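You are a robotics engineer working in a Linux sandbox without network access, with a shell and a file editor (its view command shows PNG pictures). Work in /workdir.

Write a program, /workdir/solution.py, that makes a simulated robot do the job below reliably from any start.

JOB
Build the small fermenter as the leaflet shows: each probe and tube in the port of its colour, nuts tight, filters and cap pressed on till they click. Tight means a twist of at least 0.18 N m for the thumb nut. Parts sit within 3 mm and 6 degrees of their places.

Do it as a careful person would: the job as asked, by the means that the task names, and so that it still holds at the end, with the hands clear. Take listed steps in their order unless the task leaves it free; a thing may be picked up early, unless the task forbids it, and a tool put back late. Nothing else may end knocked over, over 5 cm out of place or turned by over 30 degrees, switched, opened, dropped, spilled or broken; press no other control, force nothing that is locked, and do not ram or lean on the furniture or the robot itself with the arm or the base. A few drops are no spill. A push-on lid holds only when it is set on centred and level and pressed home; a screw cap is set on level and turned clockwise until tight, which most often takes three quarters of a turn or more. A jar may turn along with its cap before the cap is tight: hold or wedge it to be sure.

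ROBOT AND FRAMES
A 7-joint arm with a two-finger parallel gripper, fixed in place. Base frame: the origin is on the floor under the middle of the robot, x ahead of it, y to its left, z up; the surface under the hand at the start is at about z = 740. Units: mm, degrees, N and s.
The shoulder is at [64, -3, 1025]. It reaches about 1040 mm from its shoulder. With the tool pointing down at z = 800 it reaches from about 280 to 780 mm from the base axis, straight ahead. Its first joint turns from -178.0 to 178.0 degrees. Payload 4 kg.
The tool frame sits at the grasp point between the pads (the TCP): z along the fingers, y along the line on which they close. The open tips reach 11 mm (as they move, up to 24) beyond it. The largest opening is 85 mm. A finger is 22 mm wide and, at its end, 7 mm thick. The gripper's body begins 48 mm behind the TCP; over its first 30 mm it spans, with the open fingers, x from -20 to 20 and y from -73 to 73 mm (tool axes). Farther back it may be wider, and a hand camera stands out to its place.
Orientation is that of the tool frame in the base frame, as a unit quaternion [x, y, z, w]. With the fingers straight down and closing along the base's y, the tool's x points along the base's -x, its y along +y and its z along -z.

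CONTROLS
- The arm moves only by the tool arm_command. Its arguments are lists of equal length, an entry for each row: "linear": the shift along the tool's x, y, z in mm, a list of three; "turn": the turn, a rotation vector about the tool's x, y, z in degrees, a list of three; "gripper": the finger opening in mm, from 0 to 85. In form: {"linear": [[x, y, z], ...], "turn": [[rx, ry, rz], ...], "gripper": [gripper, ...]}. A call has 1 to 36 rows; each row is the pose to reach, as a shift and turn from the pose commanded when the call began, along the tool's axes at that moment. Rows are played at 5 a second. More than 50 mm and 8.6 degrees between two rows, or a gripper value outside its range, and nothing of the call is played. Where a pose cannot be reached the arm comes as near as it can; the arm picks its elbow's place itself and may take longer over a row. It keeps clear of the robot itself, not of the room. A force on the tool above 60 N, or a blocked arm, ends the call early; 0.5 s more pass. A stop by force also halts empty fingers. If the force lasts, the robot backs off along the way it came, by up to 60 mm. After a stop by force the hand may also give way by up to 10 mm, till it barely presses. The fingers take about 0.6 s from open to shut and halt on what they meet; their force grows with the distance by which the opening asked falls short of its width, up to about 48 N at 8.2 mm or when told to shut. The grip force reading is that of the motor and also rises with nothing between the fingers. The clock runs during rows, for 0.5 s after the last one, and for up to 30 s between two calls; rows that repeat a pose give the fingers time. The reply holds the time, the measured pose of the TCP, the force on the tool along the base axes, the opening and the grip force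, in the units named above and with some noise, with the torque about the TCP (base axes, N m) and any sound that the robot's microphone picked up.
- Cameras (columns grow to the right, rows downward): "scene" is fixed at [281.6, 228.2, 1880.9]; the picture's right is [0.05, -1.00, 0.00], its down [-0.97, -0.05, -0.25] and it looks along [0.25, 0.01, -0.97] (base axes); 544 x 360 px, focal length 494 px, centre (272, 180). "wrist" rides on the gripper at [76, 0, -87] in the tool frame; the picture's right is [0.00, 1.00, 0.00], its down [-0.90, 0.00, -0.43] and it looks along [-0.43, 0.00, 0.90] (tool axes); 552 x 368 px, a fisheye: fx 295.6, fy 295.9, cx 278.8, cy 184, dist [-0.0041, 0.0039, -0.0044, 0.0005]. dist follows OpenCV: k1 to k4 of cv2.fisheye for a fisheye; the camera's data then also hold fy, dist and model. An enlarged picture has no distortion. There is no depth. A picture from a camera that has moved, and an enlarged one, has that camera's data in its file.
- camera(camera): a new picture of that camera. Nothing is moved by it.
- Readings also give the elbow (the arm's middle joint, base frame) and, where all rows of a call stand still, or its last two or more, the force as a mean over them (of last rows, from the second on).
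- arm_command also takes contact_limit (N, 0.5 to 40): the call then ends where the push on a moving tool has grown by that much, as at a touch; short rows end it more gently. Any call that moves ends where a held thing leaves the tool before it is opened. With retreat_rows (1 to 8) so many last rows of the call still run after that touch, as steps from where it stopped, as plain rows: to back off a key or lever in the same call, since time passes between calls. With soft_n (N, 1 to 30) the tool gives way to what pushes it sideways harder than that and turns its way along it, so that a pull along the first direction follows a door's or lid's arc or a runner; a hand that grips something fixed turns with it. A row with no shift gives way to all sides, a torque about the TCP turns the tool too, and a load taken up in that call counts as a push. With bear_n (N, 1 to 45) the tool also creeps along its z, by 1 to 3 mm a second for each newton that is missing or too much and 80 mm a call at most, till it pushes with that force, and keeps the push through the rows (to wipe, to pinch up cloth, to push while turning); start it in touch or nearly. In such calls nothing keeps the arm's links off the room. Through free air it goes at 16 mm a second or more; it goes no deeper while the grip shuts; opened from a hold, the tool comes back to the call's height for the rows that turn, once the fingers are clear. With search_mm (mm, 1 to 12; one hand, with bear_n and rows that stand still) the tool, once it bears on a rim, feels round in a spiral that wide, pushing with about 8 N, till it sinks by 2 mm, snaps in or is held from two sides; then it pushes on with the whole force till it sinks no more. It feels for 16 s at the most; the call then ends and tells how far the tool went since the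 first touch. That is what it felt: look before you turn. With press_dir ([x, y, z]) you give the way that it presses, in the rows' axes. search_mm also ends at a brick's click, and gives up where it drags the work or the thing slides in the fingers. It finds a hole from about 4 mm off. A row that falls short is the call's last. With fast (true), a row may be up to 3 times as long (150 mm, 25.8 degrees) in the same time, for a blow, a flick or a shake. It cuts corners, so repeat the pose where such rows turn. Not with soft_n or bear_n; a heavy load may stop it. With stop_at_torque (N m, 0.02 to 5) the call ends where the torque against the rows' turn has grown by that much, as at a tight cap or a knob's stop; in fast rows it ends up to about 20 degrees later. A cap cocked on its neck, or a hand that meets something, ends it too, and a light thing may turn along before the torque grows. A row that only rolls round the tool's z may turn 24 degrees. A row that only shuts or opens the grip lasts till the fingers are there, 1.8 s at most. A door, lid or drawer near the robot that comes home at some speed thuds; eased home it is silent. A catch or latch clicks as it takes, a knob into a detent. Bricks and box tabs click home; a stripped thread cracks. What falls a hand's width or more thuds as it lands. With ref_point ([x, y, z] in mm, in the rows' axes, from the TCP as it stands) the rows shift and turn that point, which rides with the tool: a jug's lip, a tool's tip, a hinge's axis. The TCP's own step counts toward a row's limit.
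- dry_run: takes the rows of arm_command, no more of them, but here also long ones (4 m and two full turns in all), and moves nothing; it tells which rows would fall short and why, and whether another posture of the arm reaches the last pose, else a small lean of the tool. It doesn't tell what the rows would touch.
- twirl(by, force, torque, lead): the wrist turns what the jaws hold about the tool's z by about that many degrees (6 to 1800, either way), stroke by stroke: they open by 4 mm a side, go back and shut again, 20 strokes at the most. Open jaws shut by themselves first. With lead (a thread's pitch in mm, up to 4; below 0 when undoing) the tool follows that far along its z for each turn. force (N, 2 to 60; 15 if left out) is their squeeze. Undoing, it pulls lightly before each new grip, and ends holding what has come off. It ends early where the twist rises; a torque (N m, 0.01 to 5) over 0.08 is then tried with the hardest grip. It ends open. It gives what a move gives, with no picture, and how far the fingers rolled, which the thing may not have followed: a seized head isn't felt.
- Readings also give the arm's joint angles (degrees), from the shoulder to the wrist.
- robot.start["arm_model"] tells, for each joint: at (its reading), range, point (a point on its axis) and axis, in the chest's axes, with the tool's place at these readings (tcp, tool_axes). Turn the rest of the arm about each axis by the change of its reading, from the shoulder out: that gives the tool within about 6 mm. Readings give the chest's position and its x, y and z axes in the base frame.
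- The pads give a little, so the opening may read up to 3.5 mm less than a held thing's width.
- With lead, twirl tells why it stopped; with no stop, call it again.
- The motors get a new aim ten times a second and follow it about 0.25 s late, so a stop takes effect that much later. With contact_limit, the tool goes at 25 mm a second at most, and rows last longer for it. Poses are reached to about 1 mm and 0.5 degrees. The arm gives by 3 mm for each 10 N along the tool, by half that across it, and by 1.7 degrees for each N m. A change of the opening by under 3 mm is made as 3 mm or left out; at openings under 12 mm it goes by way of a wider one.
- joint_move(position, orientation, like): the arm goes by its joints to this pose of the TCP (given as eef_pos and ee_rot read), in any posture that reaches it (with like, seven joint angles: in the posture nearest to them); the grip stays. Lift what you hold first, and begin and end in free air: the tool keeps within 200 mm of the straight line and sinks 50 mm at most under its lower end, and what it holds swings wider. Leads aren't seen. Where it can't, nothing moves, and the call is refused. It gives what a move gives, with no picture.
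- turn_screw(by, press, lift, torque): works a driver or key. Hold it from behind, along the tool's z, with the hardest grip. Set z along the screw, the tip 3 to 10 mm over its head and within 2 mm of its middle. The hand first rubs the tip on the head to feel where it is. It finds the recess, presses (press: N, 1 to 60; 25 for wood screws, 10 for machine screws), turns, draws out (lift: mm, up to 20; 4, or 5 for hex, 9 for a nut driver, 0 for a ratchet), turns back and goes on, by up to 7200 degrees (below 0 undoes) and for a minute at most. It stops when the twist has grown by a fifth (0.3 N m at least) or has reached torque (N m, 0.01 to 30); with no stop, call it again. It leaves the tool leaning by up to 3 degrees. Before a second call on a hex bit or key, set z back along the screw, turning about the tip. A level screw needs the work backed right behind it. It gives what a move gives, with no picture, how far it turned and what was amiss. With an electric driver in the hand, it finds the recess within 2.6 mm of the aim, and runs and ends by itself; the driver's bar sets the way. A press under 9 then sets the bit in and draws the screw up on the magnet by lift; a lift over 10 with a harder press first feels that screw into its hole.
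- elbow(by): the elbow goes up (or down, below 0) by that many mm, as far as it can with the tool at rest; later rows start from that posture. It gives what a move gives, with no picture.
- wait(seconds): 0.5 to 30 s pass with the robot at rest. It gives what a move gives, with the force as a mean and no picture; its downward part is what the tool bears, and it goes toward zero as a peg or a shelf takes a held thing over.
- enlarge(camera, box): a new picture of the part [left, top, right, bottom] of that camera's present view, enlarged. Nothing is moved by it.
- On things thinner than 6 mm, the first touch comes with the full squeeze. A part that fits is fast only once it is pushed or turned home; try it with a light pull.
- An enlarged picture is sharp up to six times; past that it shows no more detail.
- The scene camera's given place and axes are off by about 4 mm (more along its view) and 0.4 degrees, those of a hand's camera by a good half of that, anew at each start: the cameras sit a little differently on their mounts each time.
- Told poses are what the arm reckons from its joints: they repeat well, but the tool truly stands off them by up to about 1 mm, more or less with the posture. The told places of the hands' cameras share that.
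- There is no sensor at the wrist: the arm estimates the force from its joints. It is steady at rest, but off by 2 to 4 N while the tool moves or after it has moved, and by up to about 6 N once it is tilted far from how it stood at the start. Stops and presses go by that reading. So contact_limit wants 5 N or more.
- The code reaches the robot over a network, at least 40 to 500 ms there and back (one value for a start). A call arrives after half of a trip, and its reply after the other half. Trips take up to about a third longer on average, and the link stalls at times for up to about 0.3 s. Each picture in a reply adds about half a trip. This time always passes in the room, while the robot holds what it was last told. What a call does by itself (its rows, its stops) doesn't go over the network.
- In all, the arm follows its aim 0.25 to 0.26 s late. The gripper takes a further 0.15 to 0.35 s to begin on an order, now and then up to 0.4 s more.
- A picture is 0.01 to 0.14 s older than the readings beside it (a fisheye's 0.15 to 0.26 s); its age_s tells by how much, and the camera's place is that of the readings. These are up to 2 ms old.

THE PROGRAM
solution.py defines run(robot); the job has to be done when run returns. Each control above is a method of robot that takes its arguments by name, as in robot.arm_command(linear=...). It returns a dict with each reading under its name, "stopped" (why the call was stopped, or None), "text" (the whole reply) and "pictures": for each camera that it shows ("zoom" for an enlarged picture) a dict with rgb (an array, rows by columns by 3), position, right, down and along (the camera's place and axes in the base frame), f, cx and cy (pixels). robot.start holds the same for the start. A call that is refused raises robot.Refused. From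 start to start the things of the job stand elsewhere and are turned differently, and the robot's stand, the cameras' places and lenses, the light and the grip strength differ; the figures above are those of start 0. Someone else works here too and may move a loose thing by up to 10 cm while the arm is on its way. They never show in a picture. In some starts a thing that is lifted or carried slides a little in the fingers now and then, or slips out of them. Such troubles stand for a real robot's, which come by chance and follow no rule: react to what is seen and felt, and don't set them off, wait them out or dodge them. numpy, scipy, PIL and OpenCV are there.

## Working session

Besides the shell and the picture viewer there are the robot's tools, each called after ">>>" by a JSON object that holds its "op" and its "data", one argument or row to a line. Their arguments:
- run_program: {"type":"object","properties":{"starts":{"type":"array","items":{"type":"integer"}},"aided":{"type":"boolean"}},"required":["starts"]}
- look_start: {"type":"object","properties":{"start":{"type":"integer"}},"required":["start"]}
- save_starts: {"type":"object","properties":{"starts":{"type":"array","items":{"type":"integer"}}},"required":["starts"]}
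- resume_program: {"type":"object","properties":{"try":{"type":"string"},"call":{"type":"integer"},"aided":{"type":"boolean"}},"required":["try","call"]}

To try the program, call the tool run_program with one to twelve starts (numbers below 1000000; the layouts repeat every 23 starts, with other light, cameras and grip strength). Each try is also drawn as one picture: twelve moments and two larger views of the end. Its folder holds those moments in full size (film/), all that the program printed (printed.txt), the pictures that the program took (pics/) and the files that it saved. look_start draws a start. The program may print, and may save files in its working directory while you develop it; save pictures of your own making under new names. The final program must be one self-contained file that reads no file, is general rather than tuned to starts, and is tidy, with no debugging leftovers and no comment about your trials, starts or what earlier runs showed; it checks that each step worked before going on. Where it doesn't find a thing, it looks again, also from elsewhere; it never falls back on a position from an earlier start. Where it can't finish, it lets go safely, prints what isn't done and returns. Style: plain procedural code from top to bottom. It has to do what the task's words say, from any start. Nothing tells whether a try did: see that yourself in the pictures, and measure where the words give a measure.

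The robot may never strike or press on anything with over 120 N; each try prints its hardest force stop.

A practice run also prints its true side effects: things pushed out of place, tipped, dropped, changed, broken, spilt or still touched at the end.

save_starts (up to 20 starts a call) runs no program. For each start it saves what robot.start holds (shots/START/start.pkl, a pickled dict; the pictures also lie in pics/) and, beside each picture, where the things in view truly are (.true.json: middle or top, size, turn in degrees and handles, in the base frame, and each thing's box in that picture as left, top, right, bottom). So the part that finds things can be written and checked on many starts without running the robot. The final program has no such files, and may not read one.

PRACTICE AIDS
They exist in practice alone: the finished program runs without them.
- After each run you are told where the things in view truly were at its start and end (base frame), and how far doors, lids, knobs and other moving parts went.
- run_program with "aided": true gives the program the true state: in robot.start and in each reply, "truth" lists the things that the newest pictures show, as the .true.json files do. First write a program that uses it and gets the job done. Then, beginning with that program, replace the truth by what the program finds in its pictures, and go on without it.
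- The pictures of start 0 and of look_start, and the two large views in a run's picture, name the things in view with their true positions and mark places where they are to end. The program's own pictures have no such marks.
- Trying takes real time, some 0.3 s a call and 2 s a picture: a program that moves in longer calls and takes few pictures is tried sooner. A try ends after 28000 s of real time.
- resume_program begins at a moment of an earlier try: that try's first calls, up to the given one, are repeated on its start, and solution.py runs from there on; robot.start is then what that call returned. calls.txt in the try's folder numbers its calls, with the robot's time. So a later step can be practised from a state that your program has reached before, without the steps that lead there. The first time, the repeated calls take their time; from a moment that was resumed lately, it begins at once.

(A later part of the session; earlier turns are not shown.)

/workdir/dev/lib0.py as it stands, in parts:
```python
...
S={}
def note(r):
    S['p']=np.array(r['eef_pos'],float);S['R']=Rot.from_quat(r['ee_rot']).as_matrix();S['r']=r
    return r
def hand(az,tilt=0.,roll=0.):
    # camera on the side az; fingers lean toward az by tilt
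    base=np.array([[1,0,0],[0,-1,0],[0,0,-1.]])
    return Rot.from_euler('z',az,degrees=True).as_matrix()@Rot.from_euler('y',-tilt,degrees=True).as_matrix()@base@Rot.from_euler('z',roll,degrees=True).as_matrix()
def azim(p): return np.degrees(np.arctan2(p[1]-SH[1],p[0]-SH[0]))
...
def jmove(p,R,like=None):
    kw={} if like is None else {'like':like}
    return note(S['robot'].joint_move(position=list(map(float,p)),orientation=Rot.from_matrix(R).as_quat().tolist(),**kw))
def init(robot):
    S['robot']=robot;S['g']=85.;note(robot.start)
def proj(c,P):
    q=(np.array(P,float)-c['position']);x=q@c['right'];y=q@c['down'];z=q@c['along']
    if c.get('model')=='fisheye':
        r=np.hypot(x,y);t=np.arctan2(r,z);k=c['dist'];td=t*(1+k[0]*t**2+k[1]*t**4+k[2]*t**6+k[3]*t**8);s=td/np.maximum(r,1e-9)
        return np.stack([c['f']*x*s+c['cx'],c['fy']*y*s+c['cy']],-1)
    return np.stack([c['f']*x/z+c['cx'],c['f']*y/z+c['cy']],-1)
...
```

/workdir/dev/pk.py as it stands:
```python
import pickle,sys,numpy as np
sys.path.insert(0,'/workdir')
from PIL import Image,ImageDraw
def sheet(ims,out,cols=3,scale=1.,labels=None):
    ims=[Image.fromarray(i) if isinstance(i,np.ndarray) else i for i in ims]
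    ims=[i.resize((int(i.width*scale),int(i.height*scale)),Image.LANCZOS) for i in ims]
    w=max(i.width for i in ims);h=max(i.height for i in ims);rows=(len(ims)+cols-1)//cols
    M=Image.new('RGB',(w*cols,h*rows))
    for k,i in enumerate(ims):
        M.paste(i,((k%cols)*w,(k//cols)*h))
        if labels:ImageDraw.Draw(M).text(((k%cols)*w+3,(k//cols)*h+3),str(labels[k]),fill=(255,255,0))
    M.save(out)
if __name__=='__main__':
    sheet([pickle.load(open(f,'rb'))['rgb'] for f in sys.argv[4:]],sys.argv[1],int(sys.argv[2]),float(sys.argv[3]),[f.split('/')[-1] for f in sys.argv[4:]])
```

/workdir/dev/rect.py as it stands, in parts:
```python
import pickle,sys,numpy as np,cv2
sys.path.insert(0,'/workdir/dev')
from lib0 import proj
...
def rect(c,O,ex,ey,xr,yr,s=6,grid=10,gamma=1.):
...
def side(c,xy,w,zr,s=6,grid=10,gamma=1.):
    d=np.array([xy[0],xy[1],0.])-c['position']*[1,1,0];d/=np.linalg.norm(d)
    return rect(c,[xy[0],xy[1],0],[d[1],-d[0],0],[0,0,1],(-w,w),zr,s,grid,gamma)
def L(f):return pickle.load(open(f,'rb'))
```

View /workdir/v/a.png

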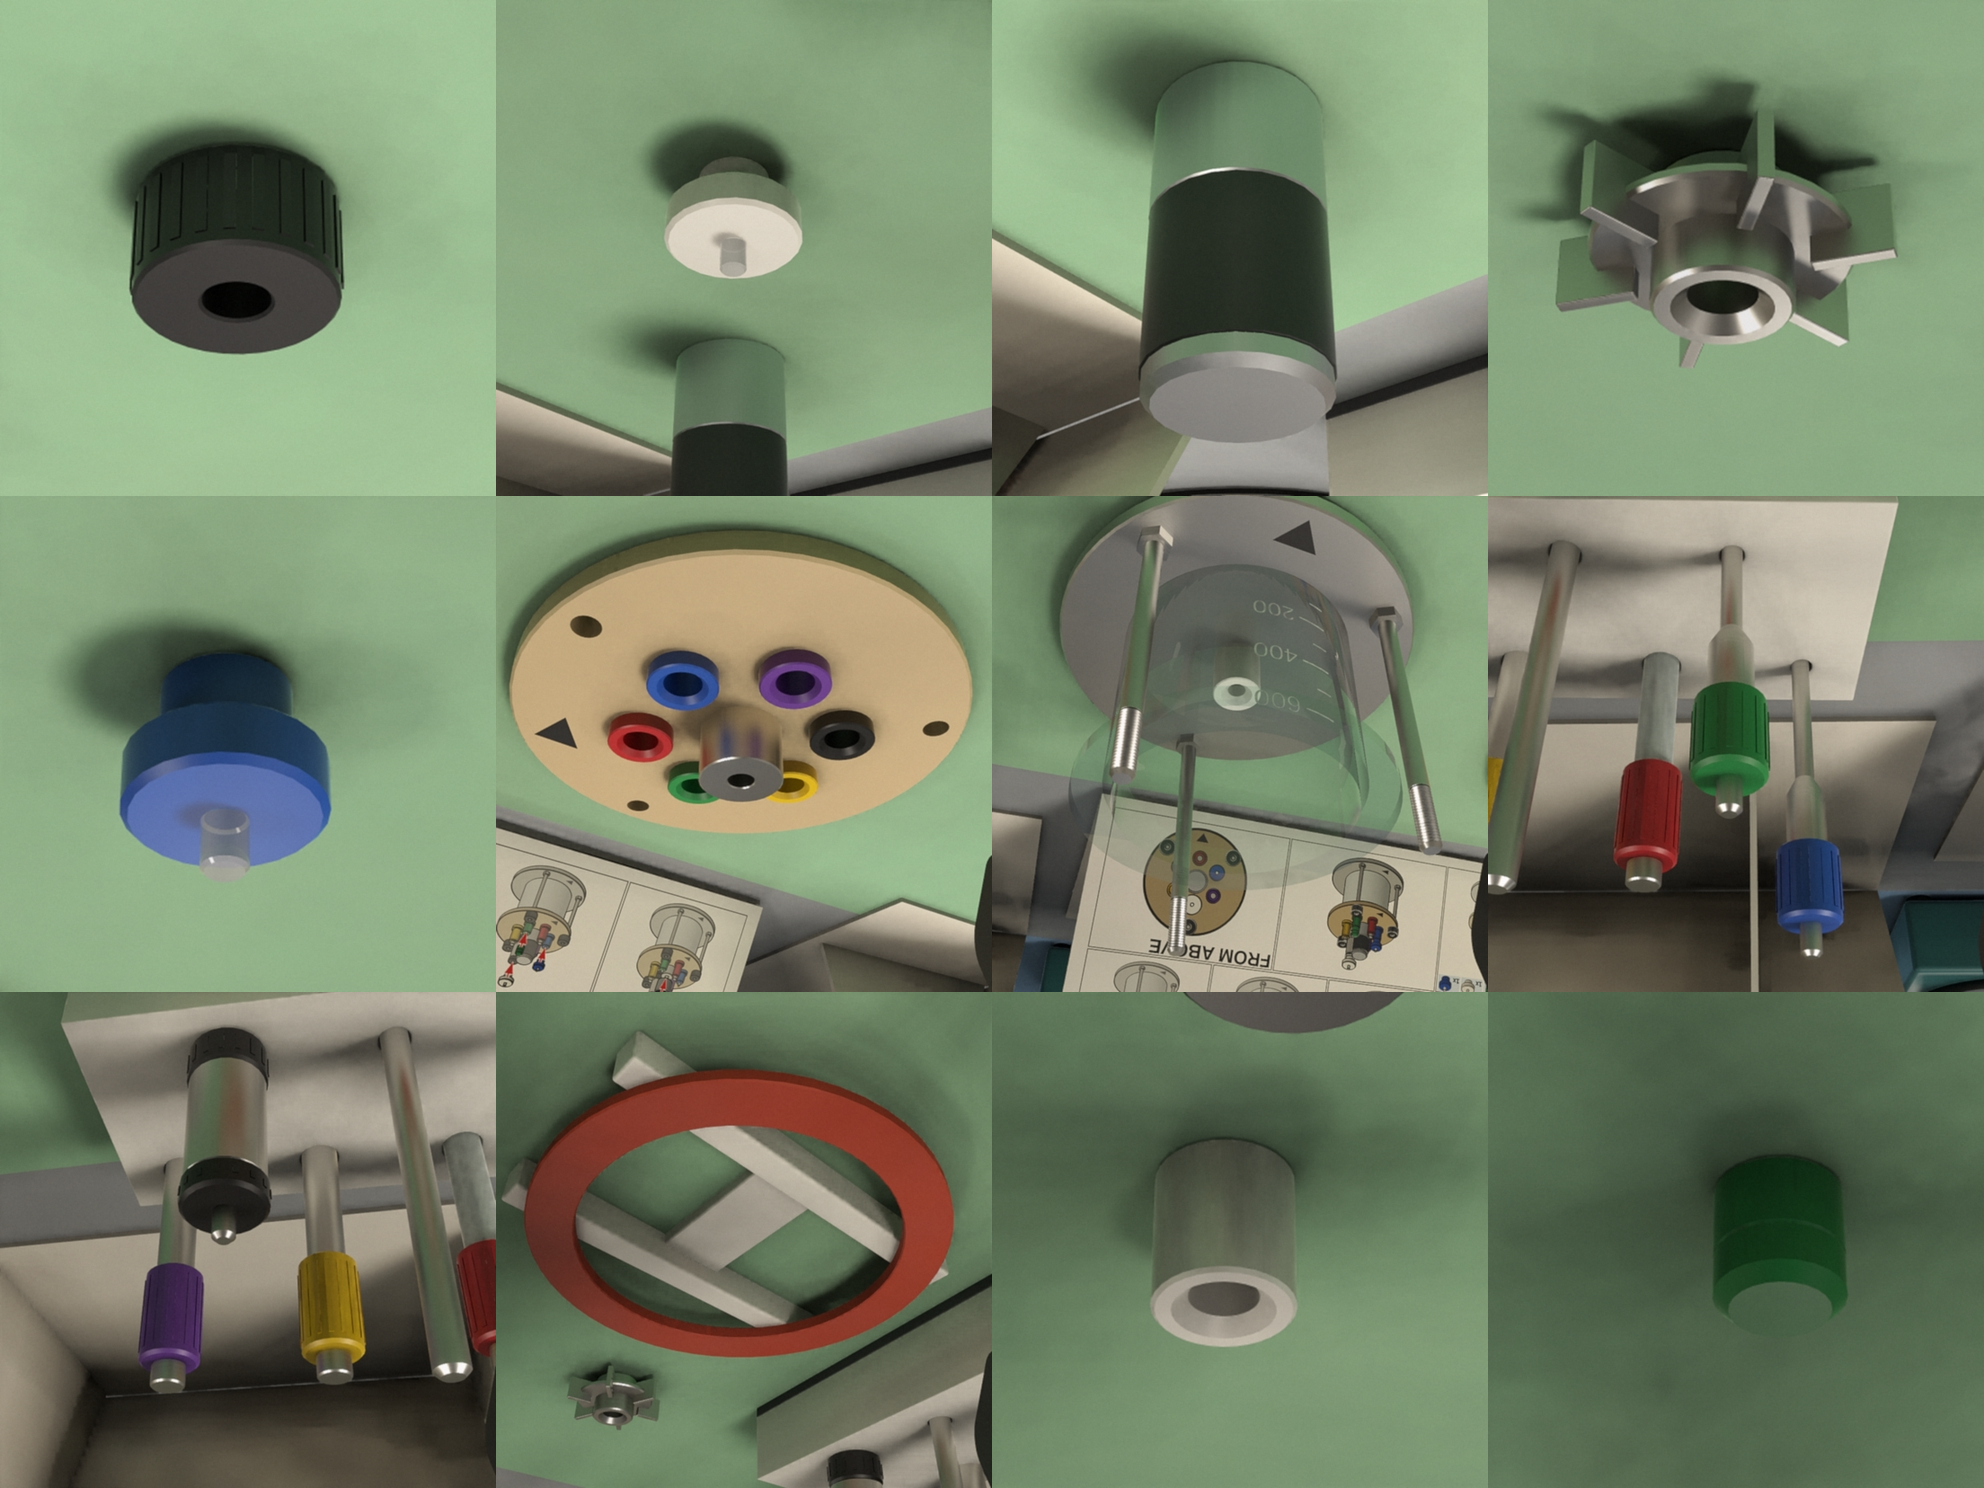

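```bash
cd /workdir; cat > dev/fit0.py <<'E'
import sys;sys.path.insert(0,'/workdir/dev')
from rect import *
from scipy.spatial.transform import Rotation as Rot
from scipy.optimize import least_squares
def corr(c,k):
    c=dict(c);M=c['tR']@Rot.from_rotvec(k[3:6],degrees=True).as_matrix()@c['tR'].T
    c['position']=c['position']+c['tR']@k[:3]
    for n in('right','down','along'):c[n]=M@c[n]
    return c
def edges(c,P,T,w):
    uv=proj(c,P);t=proj(c,P+T*.05)-uv;t/=np.linalg.norm(t,axis=1)[:,None];n=np.stack([t[:,1],-t[:,0]],1)
    s=np.arange(-w-1,w+1.01,.5)
    g=(uv[:,None]+n[:,None]*s[None,:,None]-.5).astype(np.float32)
    if 'sm' not in c:c['sm']=cv2.GaussianBlur(c['rgb'].astype(np.float32),(0,0),.8)
    v=cv2.remap(c['sm'],g[...,0],g[...,1],cv2.INTER_LINEAR,borderMode=cv2.BORDER_REPLICATE)
    d=np.linalg.norm(v[:,2:]-v[:,:-2],axis=2);s=s[1:-1]
    i=np.clip(np.argmax(d,1),1,len(s)-2);r=np.arange(len(i));a,b,e=d[r,i-1],d[r,i],d[r,i+1]
    off=s[i]+.25*np.clip((a-e)/(a-2*b+e-1e-6),-1,1)
    H,W=c['rgb'].shape[:2];ok=(b>3)&(uv[:,0]>w)&(uv[:,1]>w)&(uv[:,0]<W-w)&(uv[:,1]<H-w)
    return uv+n*off[:,None],n,ok
def circ(c,r,n=40):
    a=np.arange(n)*2*np.pi/n;e=np.stack([np.cos(a),np.sin(a),0*a],1)
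    return np.array(c)+r*e,np.stack([-np.sin(a),np.cos(a),0*a],1)
def pol(r,a):return np.array([r*np.cos(np.radians(a)),r*np.sin(np.radians(a)),0])
E
cat > dev/cal0.py <<'E'
from fit0 import *
R='runs/006_start0/'
V=[L(R+'plate%d.pkl'%k) for k in range(8)]+[L(R+'plateb%d.pkl'%k) for k in range(8)]
names='x y yaw zt Rh rh Rp rp zp rb zb rr'.split()
m0=np.array([619,414,-52.,748,72,4.7,37,8.3,754,4.7,772,82.3])
def model(m):
    x,y,yaw,zt,Rh,rh,Rp,rp,zp,rb,zb,rr=m;C=[]
    for a in(60,180,300):C.append(circ(np.array([x,y,zt])+pol(Rh,yaw+a),rh))
    for a in range(0,360,60):C.append(circ(np.array([x,y,zp])+pol(Rp,yaw+a),rp,20))
    C.append(circ([x,y,zb],rb))
    return np.concatenate([c[0] for c in C]),np.concatenate([c[1] for c in C])
x=np.r_[m0,np.zeros(6),np.zeros(24)]
def cams(x):
    o=[]
    for i,c in enumerate(V):
        c=corr(c,x[12:18]);c['position']=c['position']+x[18+3*(i%8):21+3*(i%8)];o.append(c)
    return o
for w,pri in((2.5,50),(1.5,10),(.8,3),(.5,1),(.4,1)):
    P,T=model(x[:12]);E=[edges(c,P,T,w*c['f']/230) for c in cams(x)]
    def res(x):
        P,T=model(x[:12])
        return np.concatenate([(((proj(c,P)-e[0])*e[1]).sum(1))[e[2]] for c,e in zip(cams(x),E)]+[x[18:]*pri*.5,[(x[11]-82.3)]])
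    s=least_squares(res,x,loss='cauchy',f_scale=w*1.);x=s.x
    print(w,np.median(abs(s.fun)).round(3),dict(zip(names,x.round(2).tolist())),x[12:18].round(2))
print(x[18:].reshape(-1,3).round(2))
P,T=model(x[:12]);o=[]
for c in cams(x)[::3]:
    im=c['rgb'].copy()
    for u in proj(c,P):
        if 0<u[0]<552 and 0<u[1]<552:im[int(u[1]),int(u[0])]=(0,255,255)
    o.append(im)
sheet(o,'v/a.png',3)
E
python3 dev/cal0.py
```

```text
2.5 1.472 {'x': 618.62, 'y': 413.7, 'yaw': -52.74, 'zt': 751.11, 'Rh': 69.35, 'rh': 4.28, 'Rp': 35.68, 'rp': 7.96, 'zp': 756.86, 'rb': 4.68, 'zb': 771.32, 'rr': 82.3} [-4.54  5.68  9.99  1.03  0.4   0.76]
1.5 0.298 {'x': 618.41, 'y': 413.62, 'yaw': -52.56, 'zt': 750.68, 'Rh': 52.8, 'rh': 3.46, 'Rp': 27.18, 'rp': 6.23, 'zp': 755.08, 'rb': 3.71, 'zb': 766.49, 'rr': 82.3} [-17.68   1.81  60.19   0.2    0.21   0.18]
0.8 0.173 {'x': 618.4, 'y': 413.61, 'yaw': -52.48, 'zt': 750.62, 'Rh': 52.25, 'rh': 3.43, 'Rp': 26.88, 'rp': 6.19, 'zp': 754.96, 'rb': 3.69, 'zb': 766.49, 'rr': 82.3} [-18.05   1.75  61.93   0.21   0.18   0.08]
0.5 0.159 {'x': 618.37, 'y': 413.63, 'yaw': -52.45, 'zt': 750.67, 'Rh': 61.25, 'rh': 4.03, 'Rp': 31.5, 'rp': 7.26, 'zp': 755.77, 'rb': 4.33, 'zb': 769.38, 'rr': 82.3} [-10.43   1.96  34.41   0.2    0.16   0.05]
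0.4 0.152 {'x': 618.35, 'y': 413.63, 'yaw': -52.44, 'zt': 750.66, 'Rh': 64.5, 'rh': 4.24, 'Rp': 33.17, 'rp': 7.65, 'zp': 756.06, 'rb': 4.57, 'zb': 770.42, 'rr': 82.3} [-7.7   2.08 24.48  0.21  0.15  0.04]
[[-0.02 -0.09 -0.07]
 [ 0.05 -0.05 -0.06]
 [-0.08  0.23  0.19]
 [-0.14  0.09  0.08]
 [-0.04 -0.05  0.05]
 [ 0.03 -0.26 -0.15]
 [-0.09  0.1  -0.26]
 [ 0.36  0.02  0.22]]
```

```bash
cd /workdir; sed -i 's/\[(x\[11\]-82.3)\]/[(x[11]-82.3),300*(x[4]-72)]/; s/748,72,4.7,37,8.3,754,4.7/750,72,4.7,37,8.5,756,5.1/' dev/cal0.py; sed -i 's/s=least_squares(res,x,loss=.cauchy.,f_scale=w\*1.)/s=least_squares(res,x,loss="soft_l1",f_scale=.5)/' dev/cal0.py; python3 dev/cal0.py | head -5 | tail -1; cat > dev/m1.py <<'E'
from fit0 import *
k=np.array([-.3,2.08,.5,.21,.15,.04])
R='runs/007_start0/'
def C(n):return corr(L(R+'side_%s.pkl'%n),k)
o=[]
def ctr(c,uv,z):
    d=c['along']+c['right']*(uv[0]-c['cx'])/c['f']+c['down']*(uv[1]-c['cy'])/c['f'];return c['position']+d*(z-c['position'][2])/d[2]
wf=ctr(C('wf'),np.array([733-496,190])/.9,740);bf=ctr(C('bf'),np.array([227,690-496])/.9,740);cp=ctr(C('cap'),np.array([1777-1488,1190-992])/.9,740)
print(wf,bf,cp)
for n,xy in[('nut',(480,622)),('imp',(421,414)),('sleeve',(412,135)),('wf',wf),('bf',bf),('cap',cp)]:
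    o.append(side(C(n),xy,24,(728,785),11,5,.7))
sheet(o,'v/a.png',3)
o=[side(C('motor'),(632,705),24,(730,890),6.5,5,.7),side(C('rackA'),(670,-10),15,(730,890),6.5,5),side(C('rackA'),(720,12),15,(730,890),6.5,5),side(C('rackA'),(717,-35),15,(730,890),6.5,5),side(C('rackB'),(667,-106),18,(730,890),6.5,5,.7),side(C('rackB'),(669,-58),12,(730,890),6.5,5),side(C('ves'),(603,162),76,(730,890),6.5,5)]
Image=__import__('PIL.Image').Image;Image.fromarray(np.hstack(o)).save('v/b.png')
E
python3 dev/m1.py
```

```text
0.4 0.426 {'x': 618.24, 'y': 413.44, 'yaw': -55.9, 'zt': 751.68, 'Rh': 72.0, 'rh': 4.72, 'Rp': 37.0, 'rp': 8.49, 'zp': 756.97, 'rb': 5.01, 'zb': 771.1, 'rr': 82.3} [-3.85  6.35  3.23  0.36  0.56  3.71]
[568.61488702 630.01427547 740.        ] [458.28609938 493.80107081 740.        ] [326.76467262  57.89024786 740.        ]
```

View /workdir/v/a.png

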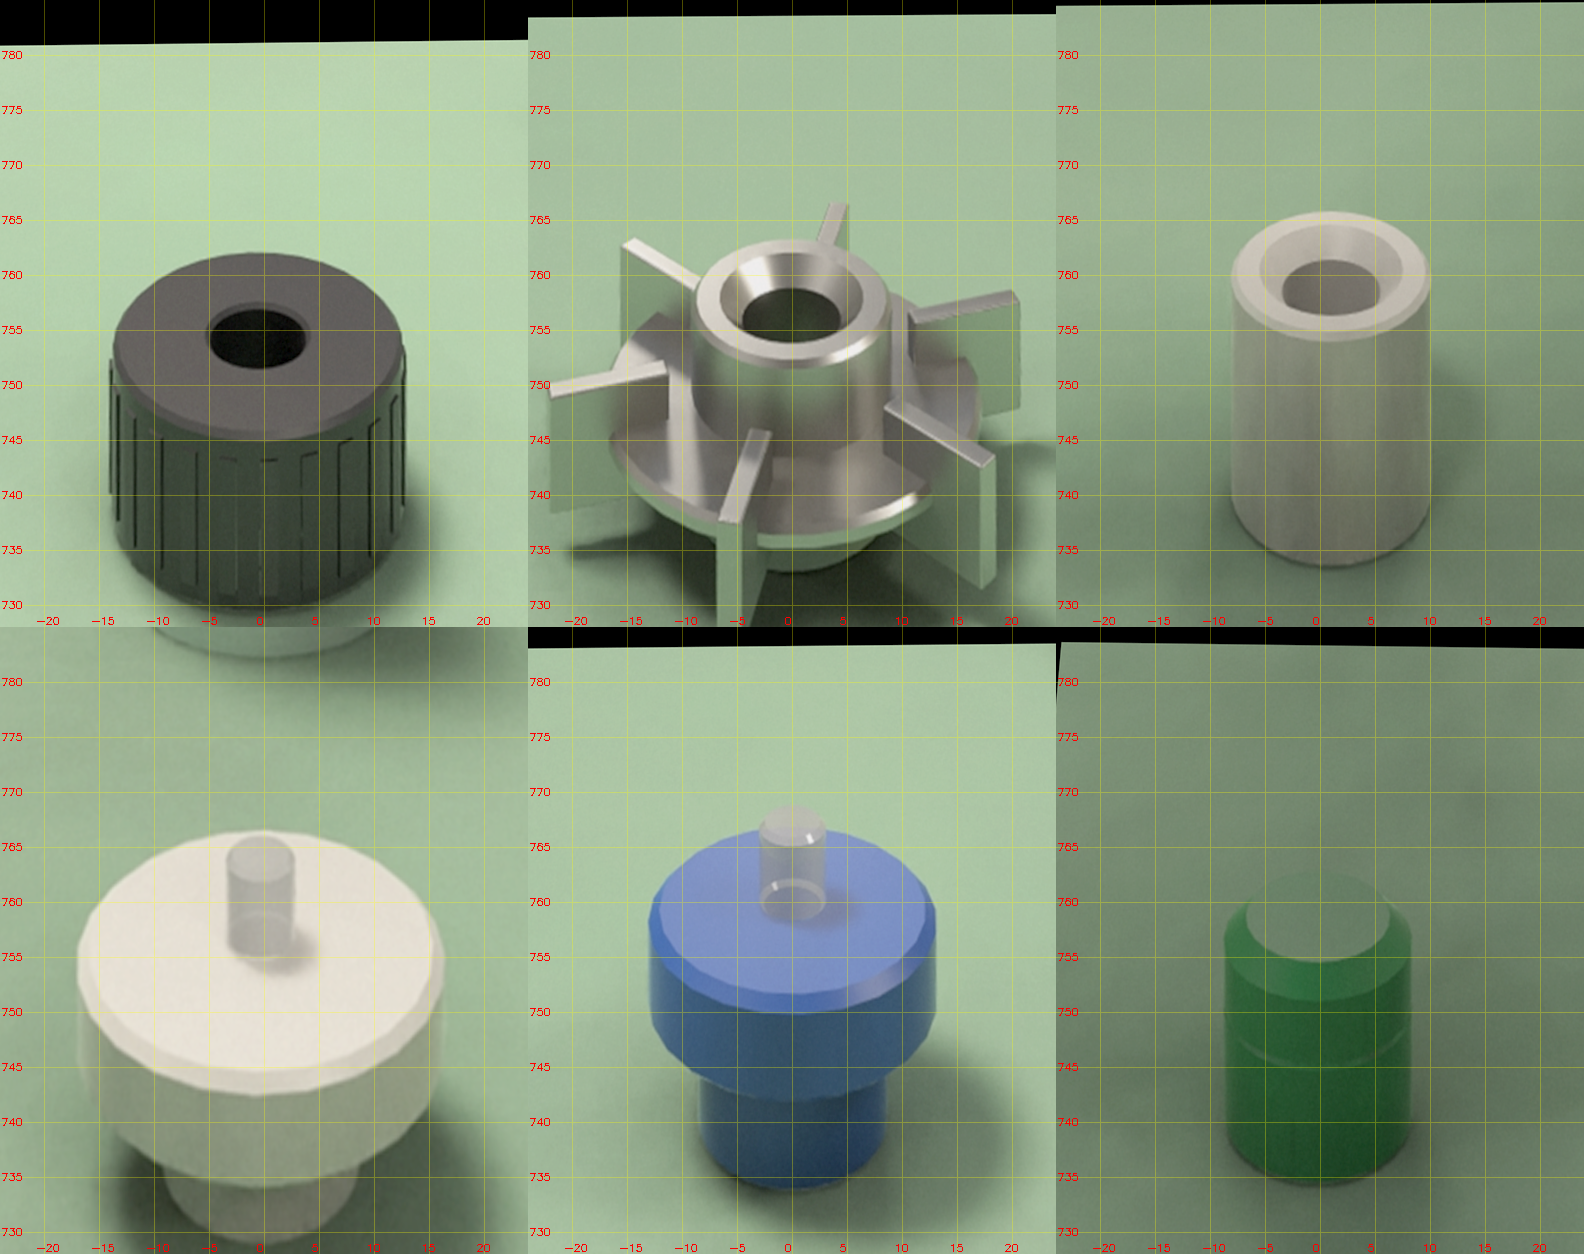

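View /workdir/v/b.png

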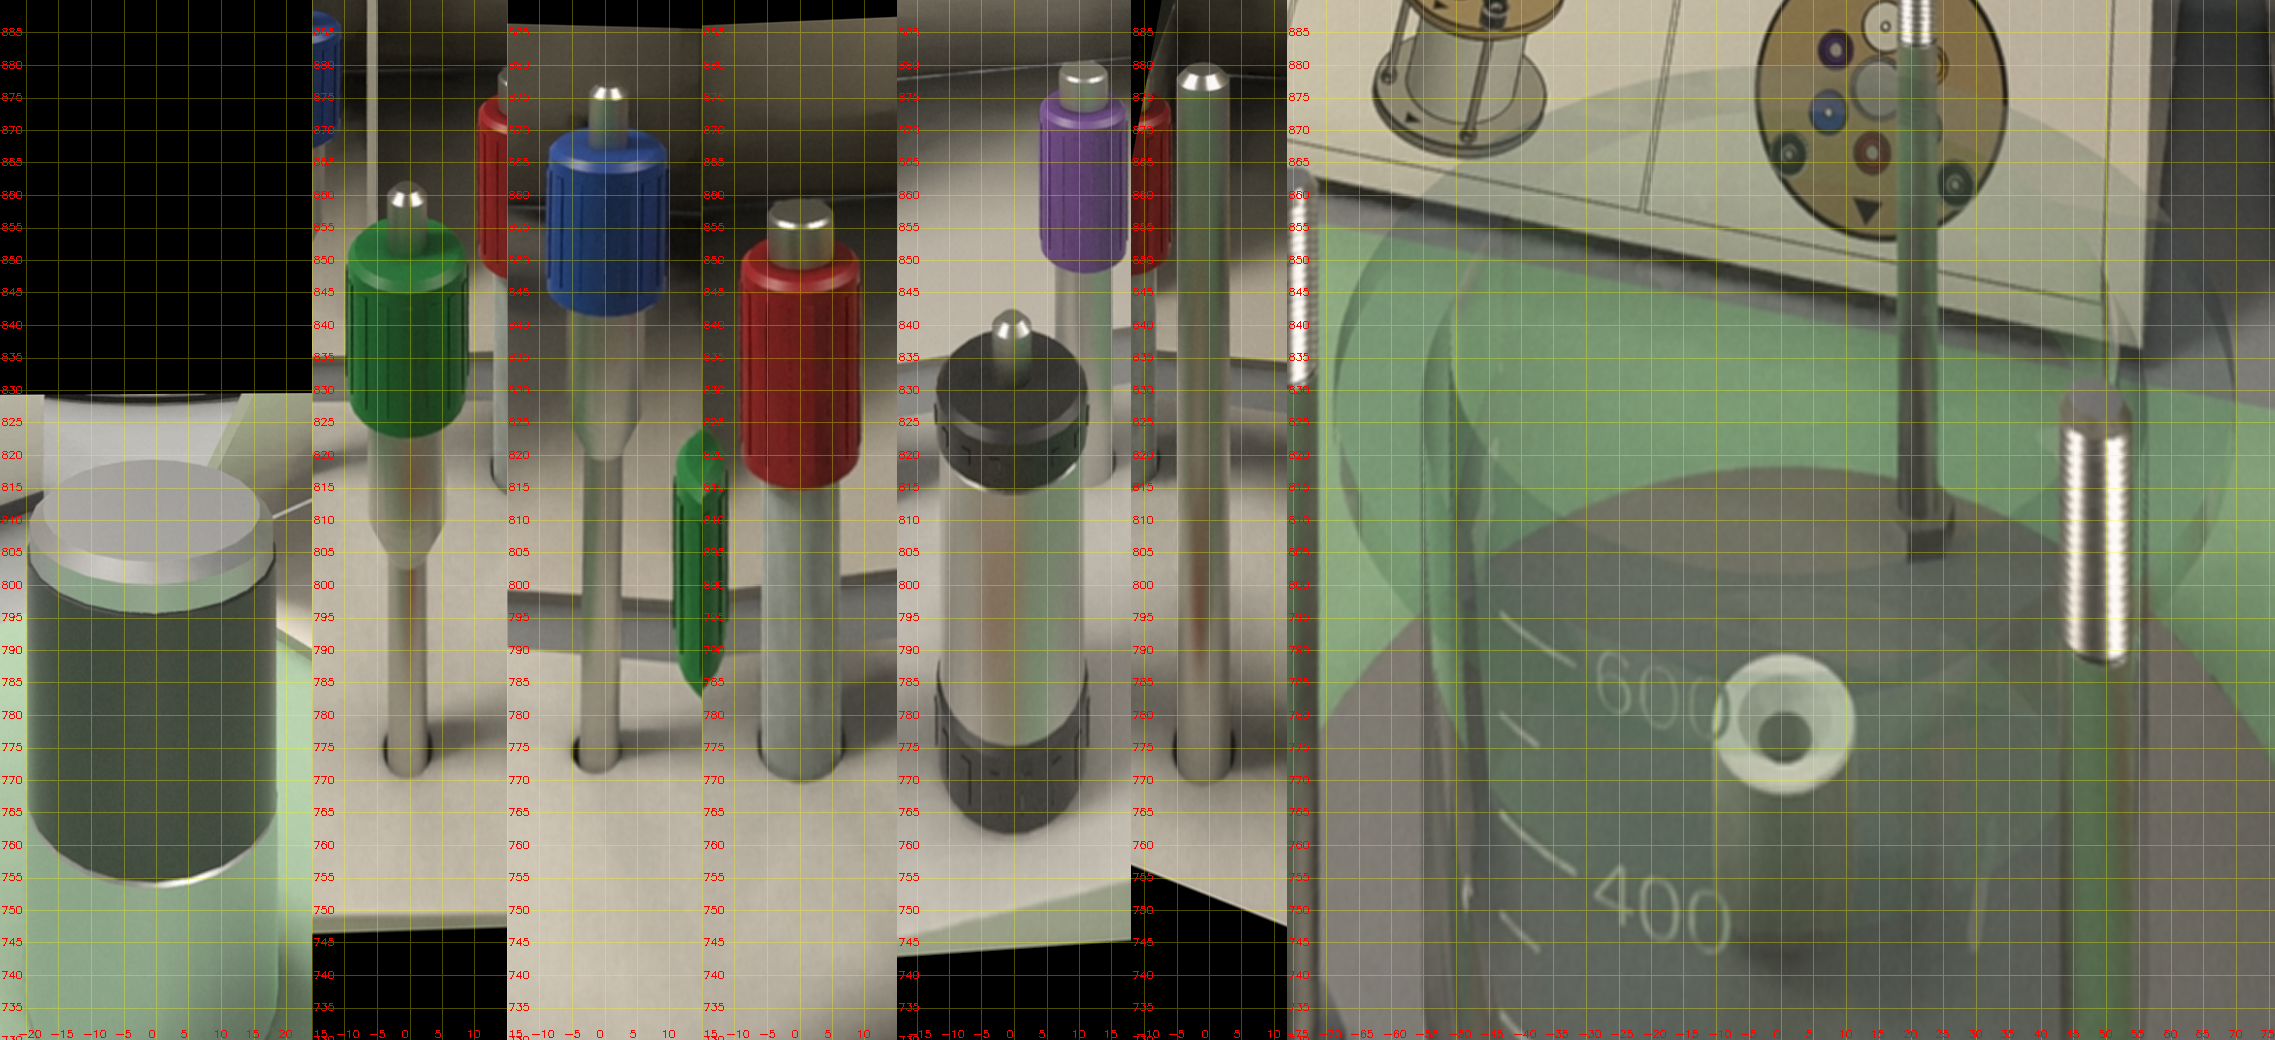

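```bash
cd /workdir
cat > dev/e4.py <<'E'
def run(robot):
    init(robot);t0=time.time()
    p=np.array([603,162,1000.]);R=hand(azim(p),12)
    jmove(p,R,like=[16,20,0,80,0,60,0]);print('j',(S['p']-p).round(2),time.time()-t0,S['r']['clock'])
    C=p.copy()
    def go(q,hold=0,n=None,**kw):
        nonlocal C
        d=R.T@(np.array(q)-C);n=n or int(max(1,np.ceil(np.linalg.norm(d)/30)));f=list(np.arange(1,n+1)/n)+[1]*hold;t=time.time();c=S['r']['clock']
        r=note(robot.arm_command(linear=[(d*k).tolist() for k in f],turn=[[0,0,0]]*len(f),gripper=[85]*len(f),**kw))
        print((np.array(q)-C).round(1),hold,kw,'err',(S['p']-q).round(2),Rot.from_matrix(S['R']@R.T).as_rotvec(degrees=True).round(2),r['force'],'dt %.1f %.1f'%(r['clock']-c,time.time()-t));C=np.array(q,float)
    go(C,3);go(C,10)
    for d in([30,0,0],[0,0,0],[0,0,0],[-30,0,0],[0,0,0],[0,30,0],[0,0,0],[0,-30,0],[0,0,-30],[0,0,-5],[0,0,-2],[0,0,-2],[.5,0,0],[.5,0,0],[.5,0,0],[0,0,-3],[-.5,0,0],[-.5,0,0],[-.5,0,0],[0,0,-3],[0,.5,0],[0,.5,0],[0,0,-3],[0,-.5,0],[0,-.5,0],[0,0,-3],[0,0,-10],[0,0,40]):
        go(C+d)
    go(C+[0,0,-20],contact_limit=8);go(C+[0,0,-20],contact_limit=8,n=8);go(C+[0,0,40],n=8)
    for k in range(3):
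        r=note(robot.wait(seconds=1));print((S['p']-C).round(2))
E
cat dev/lib0.py dev/e4.py > solution.py
```

```text
(no output)
```

>>> {"op": "run_program", "data": {
  "starts": [0],
  "aided": true
}}

```text
start 0: the program ran to its end; ended at 46 s after 37 calls; force stops 0; side effects: none; picture: runs/008_start0/film.png
truly, at the start (base frame, mm): fermenter vessel middle [603.0, 162.0, 808.0], turned -96.0 degrees; stirrer shaft middle [669.0, -58.0, 812.0], turned -92.0 degrees; impeller middle [421.0, 414.0, 749.0], turned 115.0 degrees; impeller middle [579.0, -166.0, 749.0], turned -56.0 degrees; spacer sleeve middle [412.0, 135.0, 750.0], turned -161.0 degrees; gasket ring middle [557.0, -37.0, 754.0], turned -96.0 degrees; head plate middle [619.0, 414.0, 756.0], turned 38.0 degrees; air sparger middle [720.0, 12.0, 811.0], turned -92.0 degrees; harvest tube middle [670.0, -10.0, 803.0], turned -92.0 degrees; acidity probe middle [717.0, -35.0, 801.0], turned -92.0 degrees; oxygen probe middle [716.0, -83.0, 801.0], turned -92.0 degrees; temperature probe middle [715.0, -131.0, 801.0], turned -92.0 degrees; exhaust condenser middle [667.0, -106.0, 793.0], turned -92.0 degrees; stirrer motor middle [632.0, 705.0, 776.0], turned 111.0 degrees; thumb nut middle [398.0, 190.0, 747.0], turned 23.0 degrees; thumb nut middle [480.0, 622.0, 747.0], turned 14.0 degrees
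truly, at the end (base frame, mm): fermenter vessel middle [603.0, 162.0, 808.0], turned -96.0 degrees; stirrer shaft middle [669.0, -58.0, 812.0], turned -92.0 degrees; impeller middle [421.0, 414.0, 749.0], turned 115.0 degrees; impeller middle [579.0, -166.0, 749.0], turned -56.0 degrees; spacer sleeve middle [412.0, 135.0, 750.0], turned -161.0 degrees; gasket ring middle [557.0, -37.0, 754.0], turned -96.0 degrees; head plate middle [619.0, 414.0, 756.0], turned 38.0 degrees; air sparger middle [720.0, 12.0, 811.0], turned -92.0 degrees; harvest tube middle [670.0, -10.0, 803.0], turned -92.0 degrees; acidity probe middle [717.0, -35.0, 801.0], turned -92.0 degrees; oxygen probe middle [716.0, -83.0, 801.0], turned -92.0 degrees; temperature probe middle [715.0, -131.0, 801.0], turned -92.0 degrees; exhaust condenser middle [667.0, -106.0, 793.0], turned -92.0 degrees; stirrer motor middle [632.0, 705.0, 776.0], turned 111.0 degrees; thumb nut middle [398.0, 190.0, 747.0], turned 23.0 degrees; thumb nut middle [480.0, 622.0, 747.0], turned 14.0 degrees
.4
[0. 0. 0.] 0 {} err [-0.2  0.1 -0.3] [-0.09 -0.08 -0.2 ] [-0.3, 1.8, -0.4] dt 0.8 0.4
[ 0. 30.  0.] 0 {} err [ 0.6 -0.6  0.7] [-0.21 -0.1  -0.21] [-2.1, -0.3, -0.4] dt 0.9 0.4
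[0. 0. 0.] 0 {} err [ 0.3 -0.5  0.2] [-0.09 -0.08 -0.2 ] [-1.4, -0.2, -0.1] dt 0.8 0.4
[  0. -30.   0.] 0 {} err [-0.7  0.9 -0.3] [-0.01  0.05 -0.07] [0.1, -0.1, -1.2] dt 0.9 0.6
[  0.   0. -30.] 0 {} err [-0.4  0.2  0.7] [ 0.01 -0.07 -0.08] [-1.4, 1.1, -1.2] dt 0.9 0.4
[ 0.  0. -5.] 0 {} err [-0.2  0.2 -0.3] [-0.01  0.05 -0.07] [-0.8, 0.9, 0.9] dt 0.8 0.4
[ 0.  0. -2.] 0 {} err [ 0.   0.1 -0.4] [-0.01  0.05 -0.07] [-1.3, 0.4, -0.5] dt 0.8 0.4
[ 0.  0. -2.] 0 {} err [-0.1  0.2 -0.7] [-0.01  0.05 -0.07] [-0.9, 0.2, 0.4] dt 0.9 0.4
[0.5 0.  0. ] 0 {} err [-0.5  0.2 -0.3] [-0.01  0.05 -0.07] [-0.7, 0.2, 0.4] dt 0.8 0.4
[0.5 0.  0. ] 0 {} err [-0.1  0.3 -0.4] [-0.01  0.05 -0.07] [-1.1, -0.1, -0.4] dt 0.8 0.5
[0.5 0.  0. ] 0 {} err [-0.4  0.3 -0.2] [-0.01  0.05 -0.07] [-1.3, -0.1, -0.7] dt 0.9 0.4
[ 0.  0. -3.] 0 {} err [0.3 0.5 0.4] [-0.01  0.05 -0.07] [1.4, 0.0, -0.4] dt 0.8 0.4
[-0.5  0.   0. ] 0 {} err [-0.3  0.3  0.1] [-0.01  0.05 -0.07] [0.2, 0.2, -1.4] dt 0.8 0.4
[-0.5  0.   0. ] 0 {} err [ 0.6  0.2 -0.1] [-0.01  0.05 -0.07] [-0.1, 0.4, -1.7] dt 0.9 0.4
[-0.5  0.   0. ] 0 {} err [ 0.   0.2 -0.2] [-0.01  0.05 -0.07] [0.7, 0.9, -2.2] dt 0.8 0.6
[ 0.  0. -3.] 0 {} err [ 0.4  0.4 -0.4] [-0.01  0.05 -0.07] [0.1, 0.3, -1.2] dt 0.8 0.4
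[0.  0.5 0. ] 0 {} err [ 0.4 -0.1  0. ] [-0.01  0.05 -0.07] [0.1, 0.3, -1.1] dt 1.0 0.6
[0.  0.5 0. ] 0 {} err [0.1 0.5 0.1] [-0.01  0.05 -0.07] [0.4, 0.9, -0.6] dt 0.9 0.4
[ 0.  0. -3.] 0 {} err [ 0.   0.2 -0.5] [-0.01  0.05 -0.07] [-0.8, 1.3, -0.8] dt 0.8 0.4
[ 0.  -0.5  0. ] 0 {} err [ 0.1 -0.4 -0.3] [-0.01  0.05 -0.07] [-1.1, 1.5, -0.7] dt 0.9 0.4
[ 0.  -0.5  0. ] 0 {} err [ 0.1  0.2 -0.1] [-0.01  0.05 -0.07] [-1.0, 1.6, -0.7] dt 0.8 0.4
[ 0.  0. -3.] 0 {} err [0.1 0.1 0.1] [-0.01  0.05 -0.07] [-0.3, 0.3, -1.0] dt 0.8 0.4
[  0.   0. -10.] 0 {} err [-0.3  0.3  0.7] [-0.01  0.05 -0.07] [-0.5, -0.3, 0.3] dt 0.9 0.5
[ 0.  0. 40.] 0 {} err [-0.1 -0.2  0.1] [ 0.01 -0.07 -0.08] [-1.3, -0.1, -1.4] dt 1.0 0.5
[  0.   0. -20.] 0 {'contact_limit': 8} err [ 0.   0.  -0.1] [-0.01  0.05 -0.07] [-1.3, 1.4, -0.4] dt 1.5 0.6
[  0.   0. -20.] 0 {'contact_limit': 8} err [-0.6 -0.1 -0.1] [-0.01  0.05 -0.07] [-0.6, 1.3, -0.1] dt 2.2 1.0
[ 0.  0. 40.] 0 {} err [0.3 0.2 0.4] [ 0.01 -0.07 -0.08] [1.0, 0.6, -2.2] dt 2.3 1.1
[ 0.2  0.2 -0.1]
[ 0.2  0.2 -0.1]
[ 0.2  0.2 -0.1]
```

```bash
cd /workdir; head -22 $(ls -d runs/* | tail -1)/printed.txt
```

```text
j [0.  0.3 0.1] 2.760652780532837 7.0
[0. 0. 0.] 3 {} err [-0.1  0.3  0.2] [-0.18  0.14  0.25] [-0.1, 0.8, -0.6] dt 1.4 0.7
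[0. 0. 0.] 10 {} err [-0.1  0.3  0.2] [-0.18  0.14  0.25] [-0.1, 0.8, -0.7] dt 3.0 1.2
[30.  0.  0.] 0 {} err [ 0.3 -0.2 -0.1] [-0.12  0.03 -0.09] [-1.1, 1.6, -0.4] dt 0.8 0.4
[0. 0. 0.] 0 {} err [-0.2  0.1 -0.2] [-0.11 -0.08 -0.09] [-1.0, 0.0, 0.4] dt 0.8 0.5
[0. 0. 0.] 0 {} err [-0.2  0.1 -0.1] [-0.11 -0.08 -0.09] [-1.0, 0.0, 0.4] dt 0.9 0.4
[-30.   0.   0.] 0 {} err [-0.2  0.1 -0.3] [-0.19 -0.21 -0.21] [0.1, 1.4, 0.1] dt 0.8 0.4
[0. 0. 0.] 0 {} err [-0.2  0.1 -0.3] [-0.09 -0.08 -0.2 ] [-0.3, 1.8, -0.4] dt 0.8 0.4
[ 0. 30.  0.] 0 {} err [ 0.6 -0.6  0.7] [-0.21 -0.1  -0.21] [-2.1, -0.3, -0.4] dt 0.9 0.4
[0. 0. 0.] 0 {} err [ 0.3 -0.5  0.2] [-0.09 -0.08 -0.2 ] [-1.4, -0.2, -0.1] dt 0.8 0.4
[  0. -30.   0.] 0 {} err [-0.7  0.9 -0.3] [-0.01  0.05 -0.07] [0.1, -0.1, -1.2] dt 0.9 0.6
[  0.   0. -30.] 0 {} err [-0.4  0.2  0.7] [ 0.01 -0.07 -0.08] [-1.4, 1.1, -1.2] dt 0.9 0.4
[ 0.  0. -5.] 0 {} err [-0.2  0.2 -0.3] [-0.01  0.05 -0.07] [-0.8, 0.9, 0.9] dt 0.8 0.4
[ 0.  0. -2.] 0 {} err [ 0.   0.1 -0.4] [-0.01  0.05 -0.07] [-1.3, 0.4, -0.5] dt 0.8 0.4
[ 0.  0. -2.] 0 {} err [-0.1  0.2 -0.7] [-0.01  0.05 -0.07] [-0.9, 0.2, 0.4] dt 0.9 0.4
[0.5 0.  0. ] 0 {} err [-0.5  0.2 -0.3] [-0.01  0.05 -0.07] [-0.7, 0.2, 0.4] dt 0.8 0.4
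[0.5 0.  0. ] 0 {} err [-0.1  0.3 -0.4] [-0.01  0.05 -0.07] [-1.1, -0.1, -0.4] dt 0.8 0.5
[0.5 0.  0. ] 0 {} err [-0.4  0.3 -0.2] [-0.01  0.05 -0.07] [-1.3, -0.1, -0.7] dt 0.9 0.4
[ 0.  0. -3.] 0 {} err [0.3 0.5 0.4] [-0.01  0.05 -0.07] [1.4, 0.0, -0.4] dt 0.8 0.4
[-0.5  0.   0. ] 0 {} err [-0.3  0.3  0.1] [-0.01  0.05 -0.07] [0.2, 0.2, -1.4] dt 0.8 0.4
[-0.5  0.   0. ] 0 {} err [ 0.6  0.2 -0.1] [-0.01  0.05 -0.07] [-0.1, 0.4, -1.7] dt 0.9 0.4
[-0.5  0.   0. ] 0 {} err [ 0.   0.2 -0.2] [-0.01  0.05 -0.07] [0.7, 0.9, -2.2] dt 0.8 0.6
```

```bash
cd /workdir; cat > dev/m2.py <<'E'
from fit0 import *
import glob,json
M=[];o=[]
for s in sorted(int(x.split('/')[1]) for x in glob.glob('shots/*')):
    st=L(f'shots/{s}/start.pkl');w=st['pictures']['wrist'];R=Rot.from_quat(st['ee_rot']).as_matrix()
    M.append(np.r_[R.T@(w['position']-st['eef_pos']),R.T@w['along'],R.T@w['right'],w['cx'],w['cy'],w['fy']])
    if s in(0,1,2,6,9,10,14,16):o.append(rect(st['pictures']['scene'],[0,0,740],[0,-1,0],[1,0,0],(-900,450),(100,1000),.6,100))
M=np.array(M);print(M.mean(0).round(4),M.std(0).round(4))
sheet(o,'v/a.png',2)
E
python3 dev/m2.py
```

```text
[ 7.56464e+01  2.50000e-03 -8.78725e+01 -4.30200e-01 -2.00000e-04
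  9.02800e-01 -1.00000e-04  1.00000e+00  1.00000e-04  2.78800e+02
  1.84000e+02  2.95900e+02] [0.29   0.2459 0.1604 0.001  0.0012 0.0005 0.0011 0.     0.0012 0.
 0.     0.    ]
```

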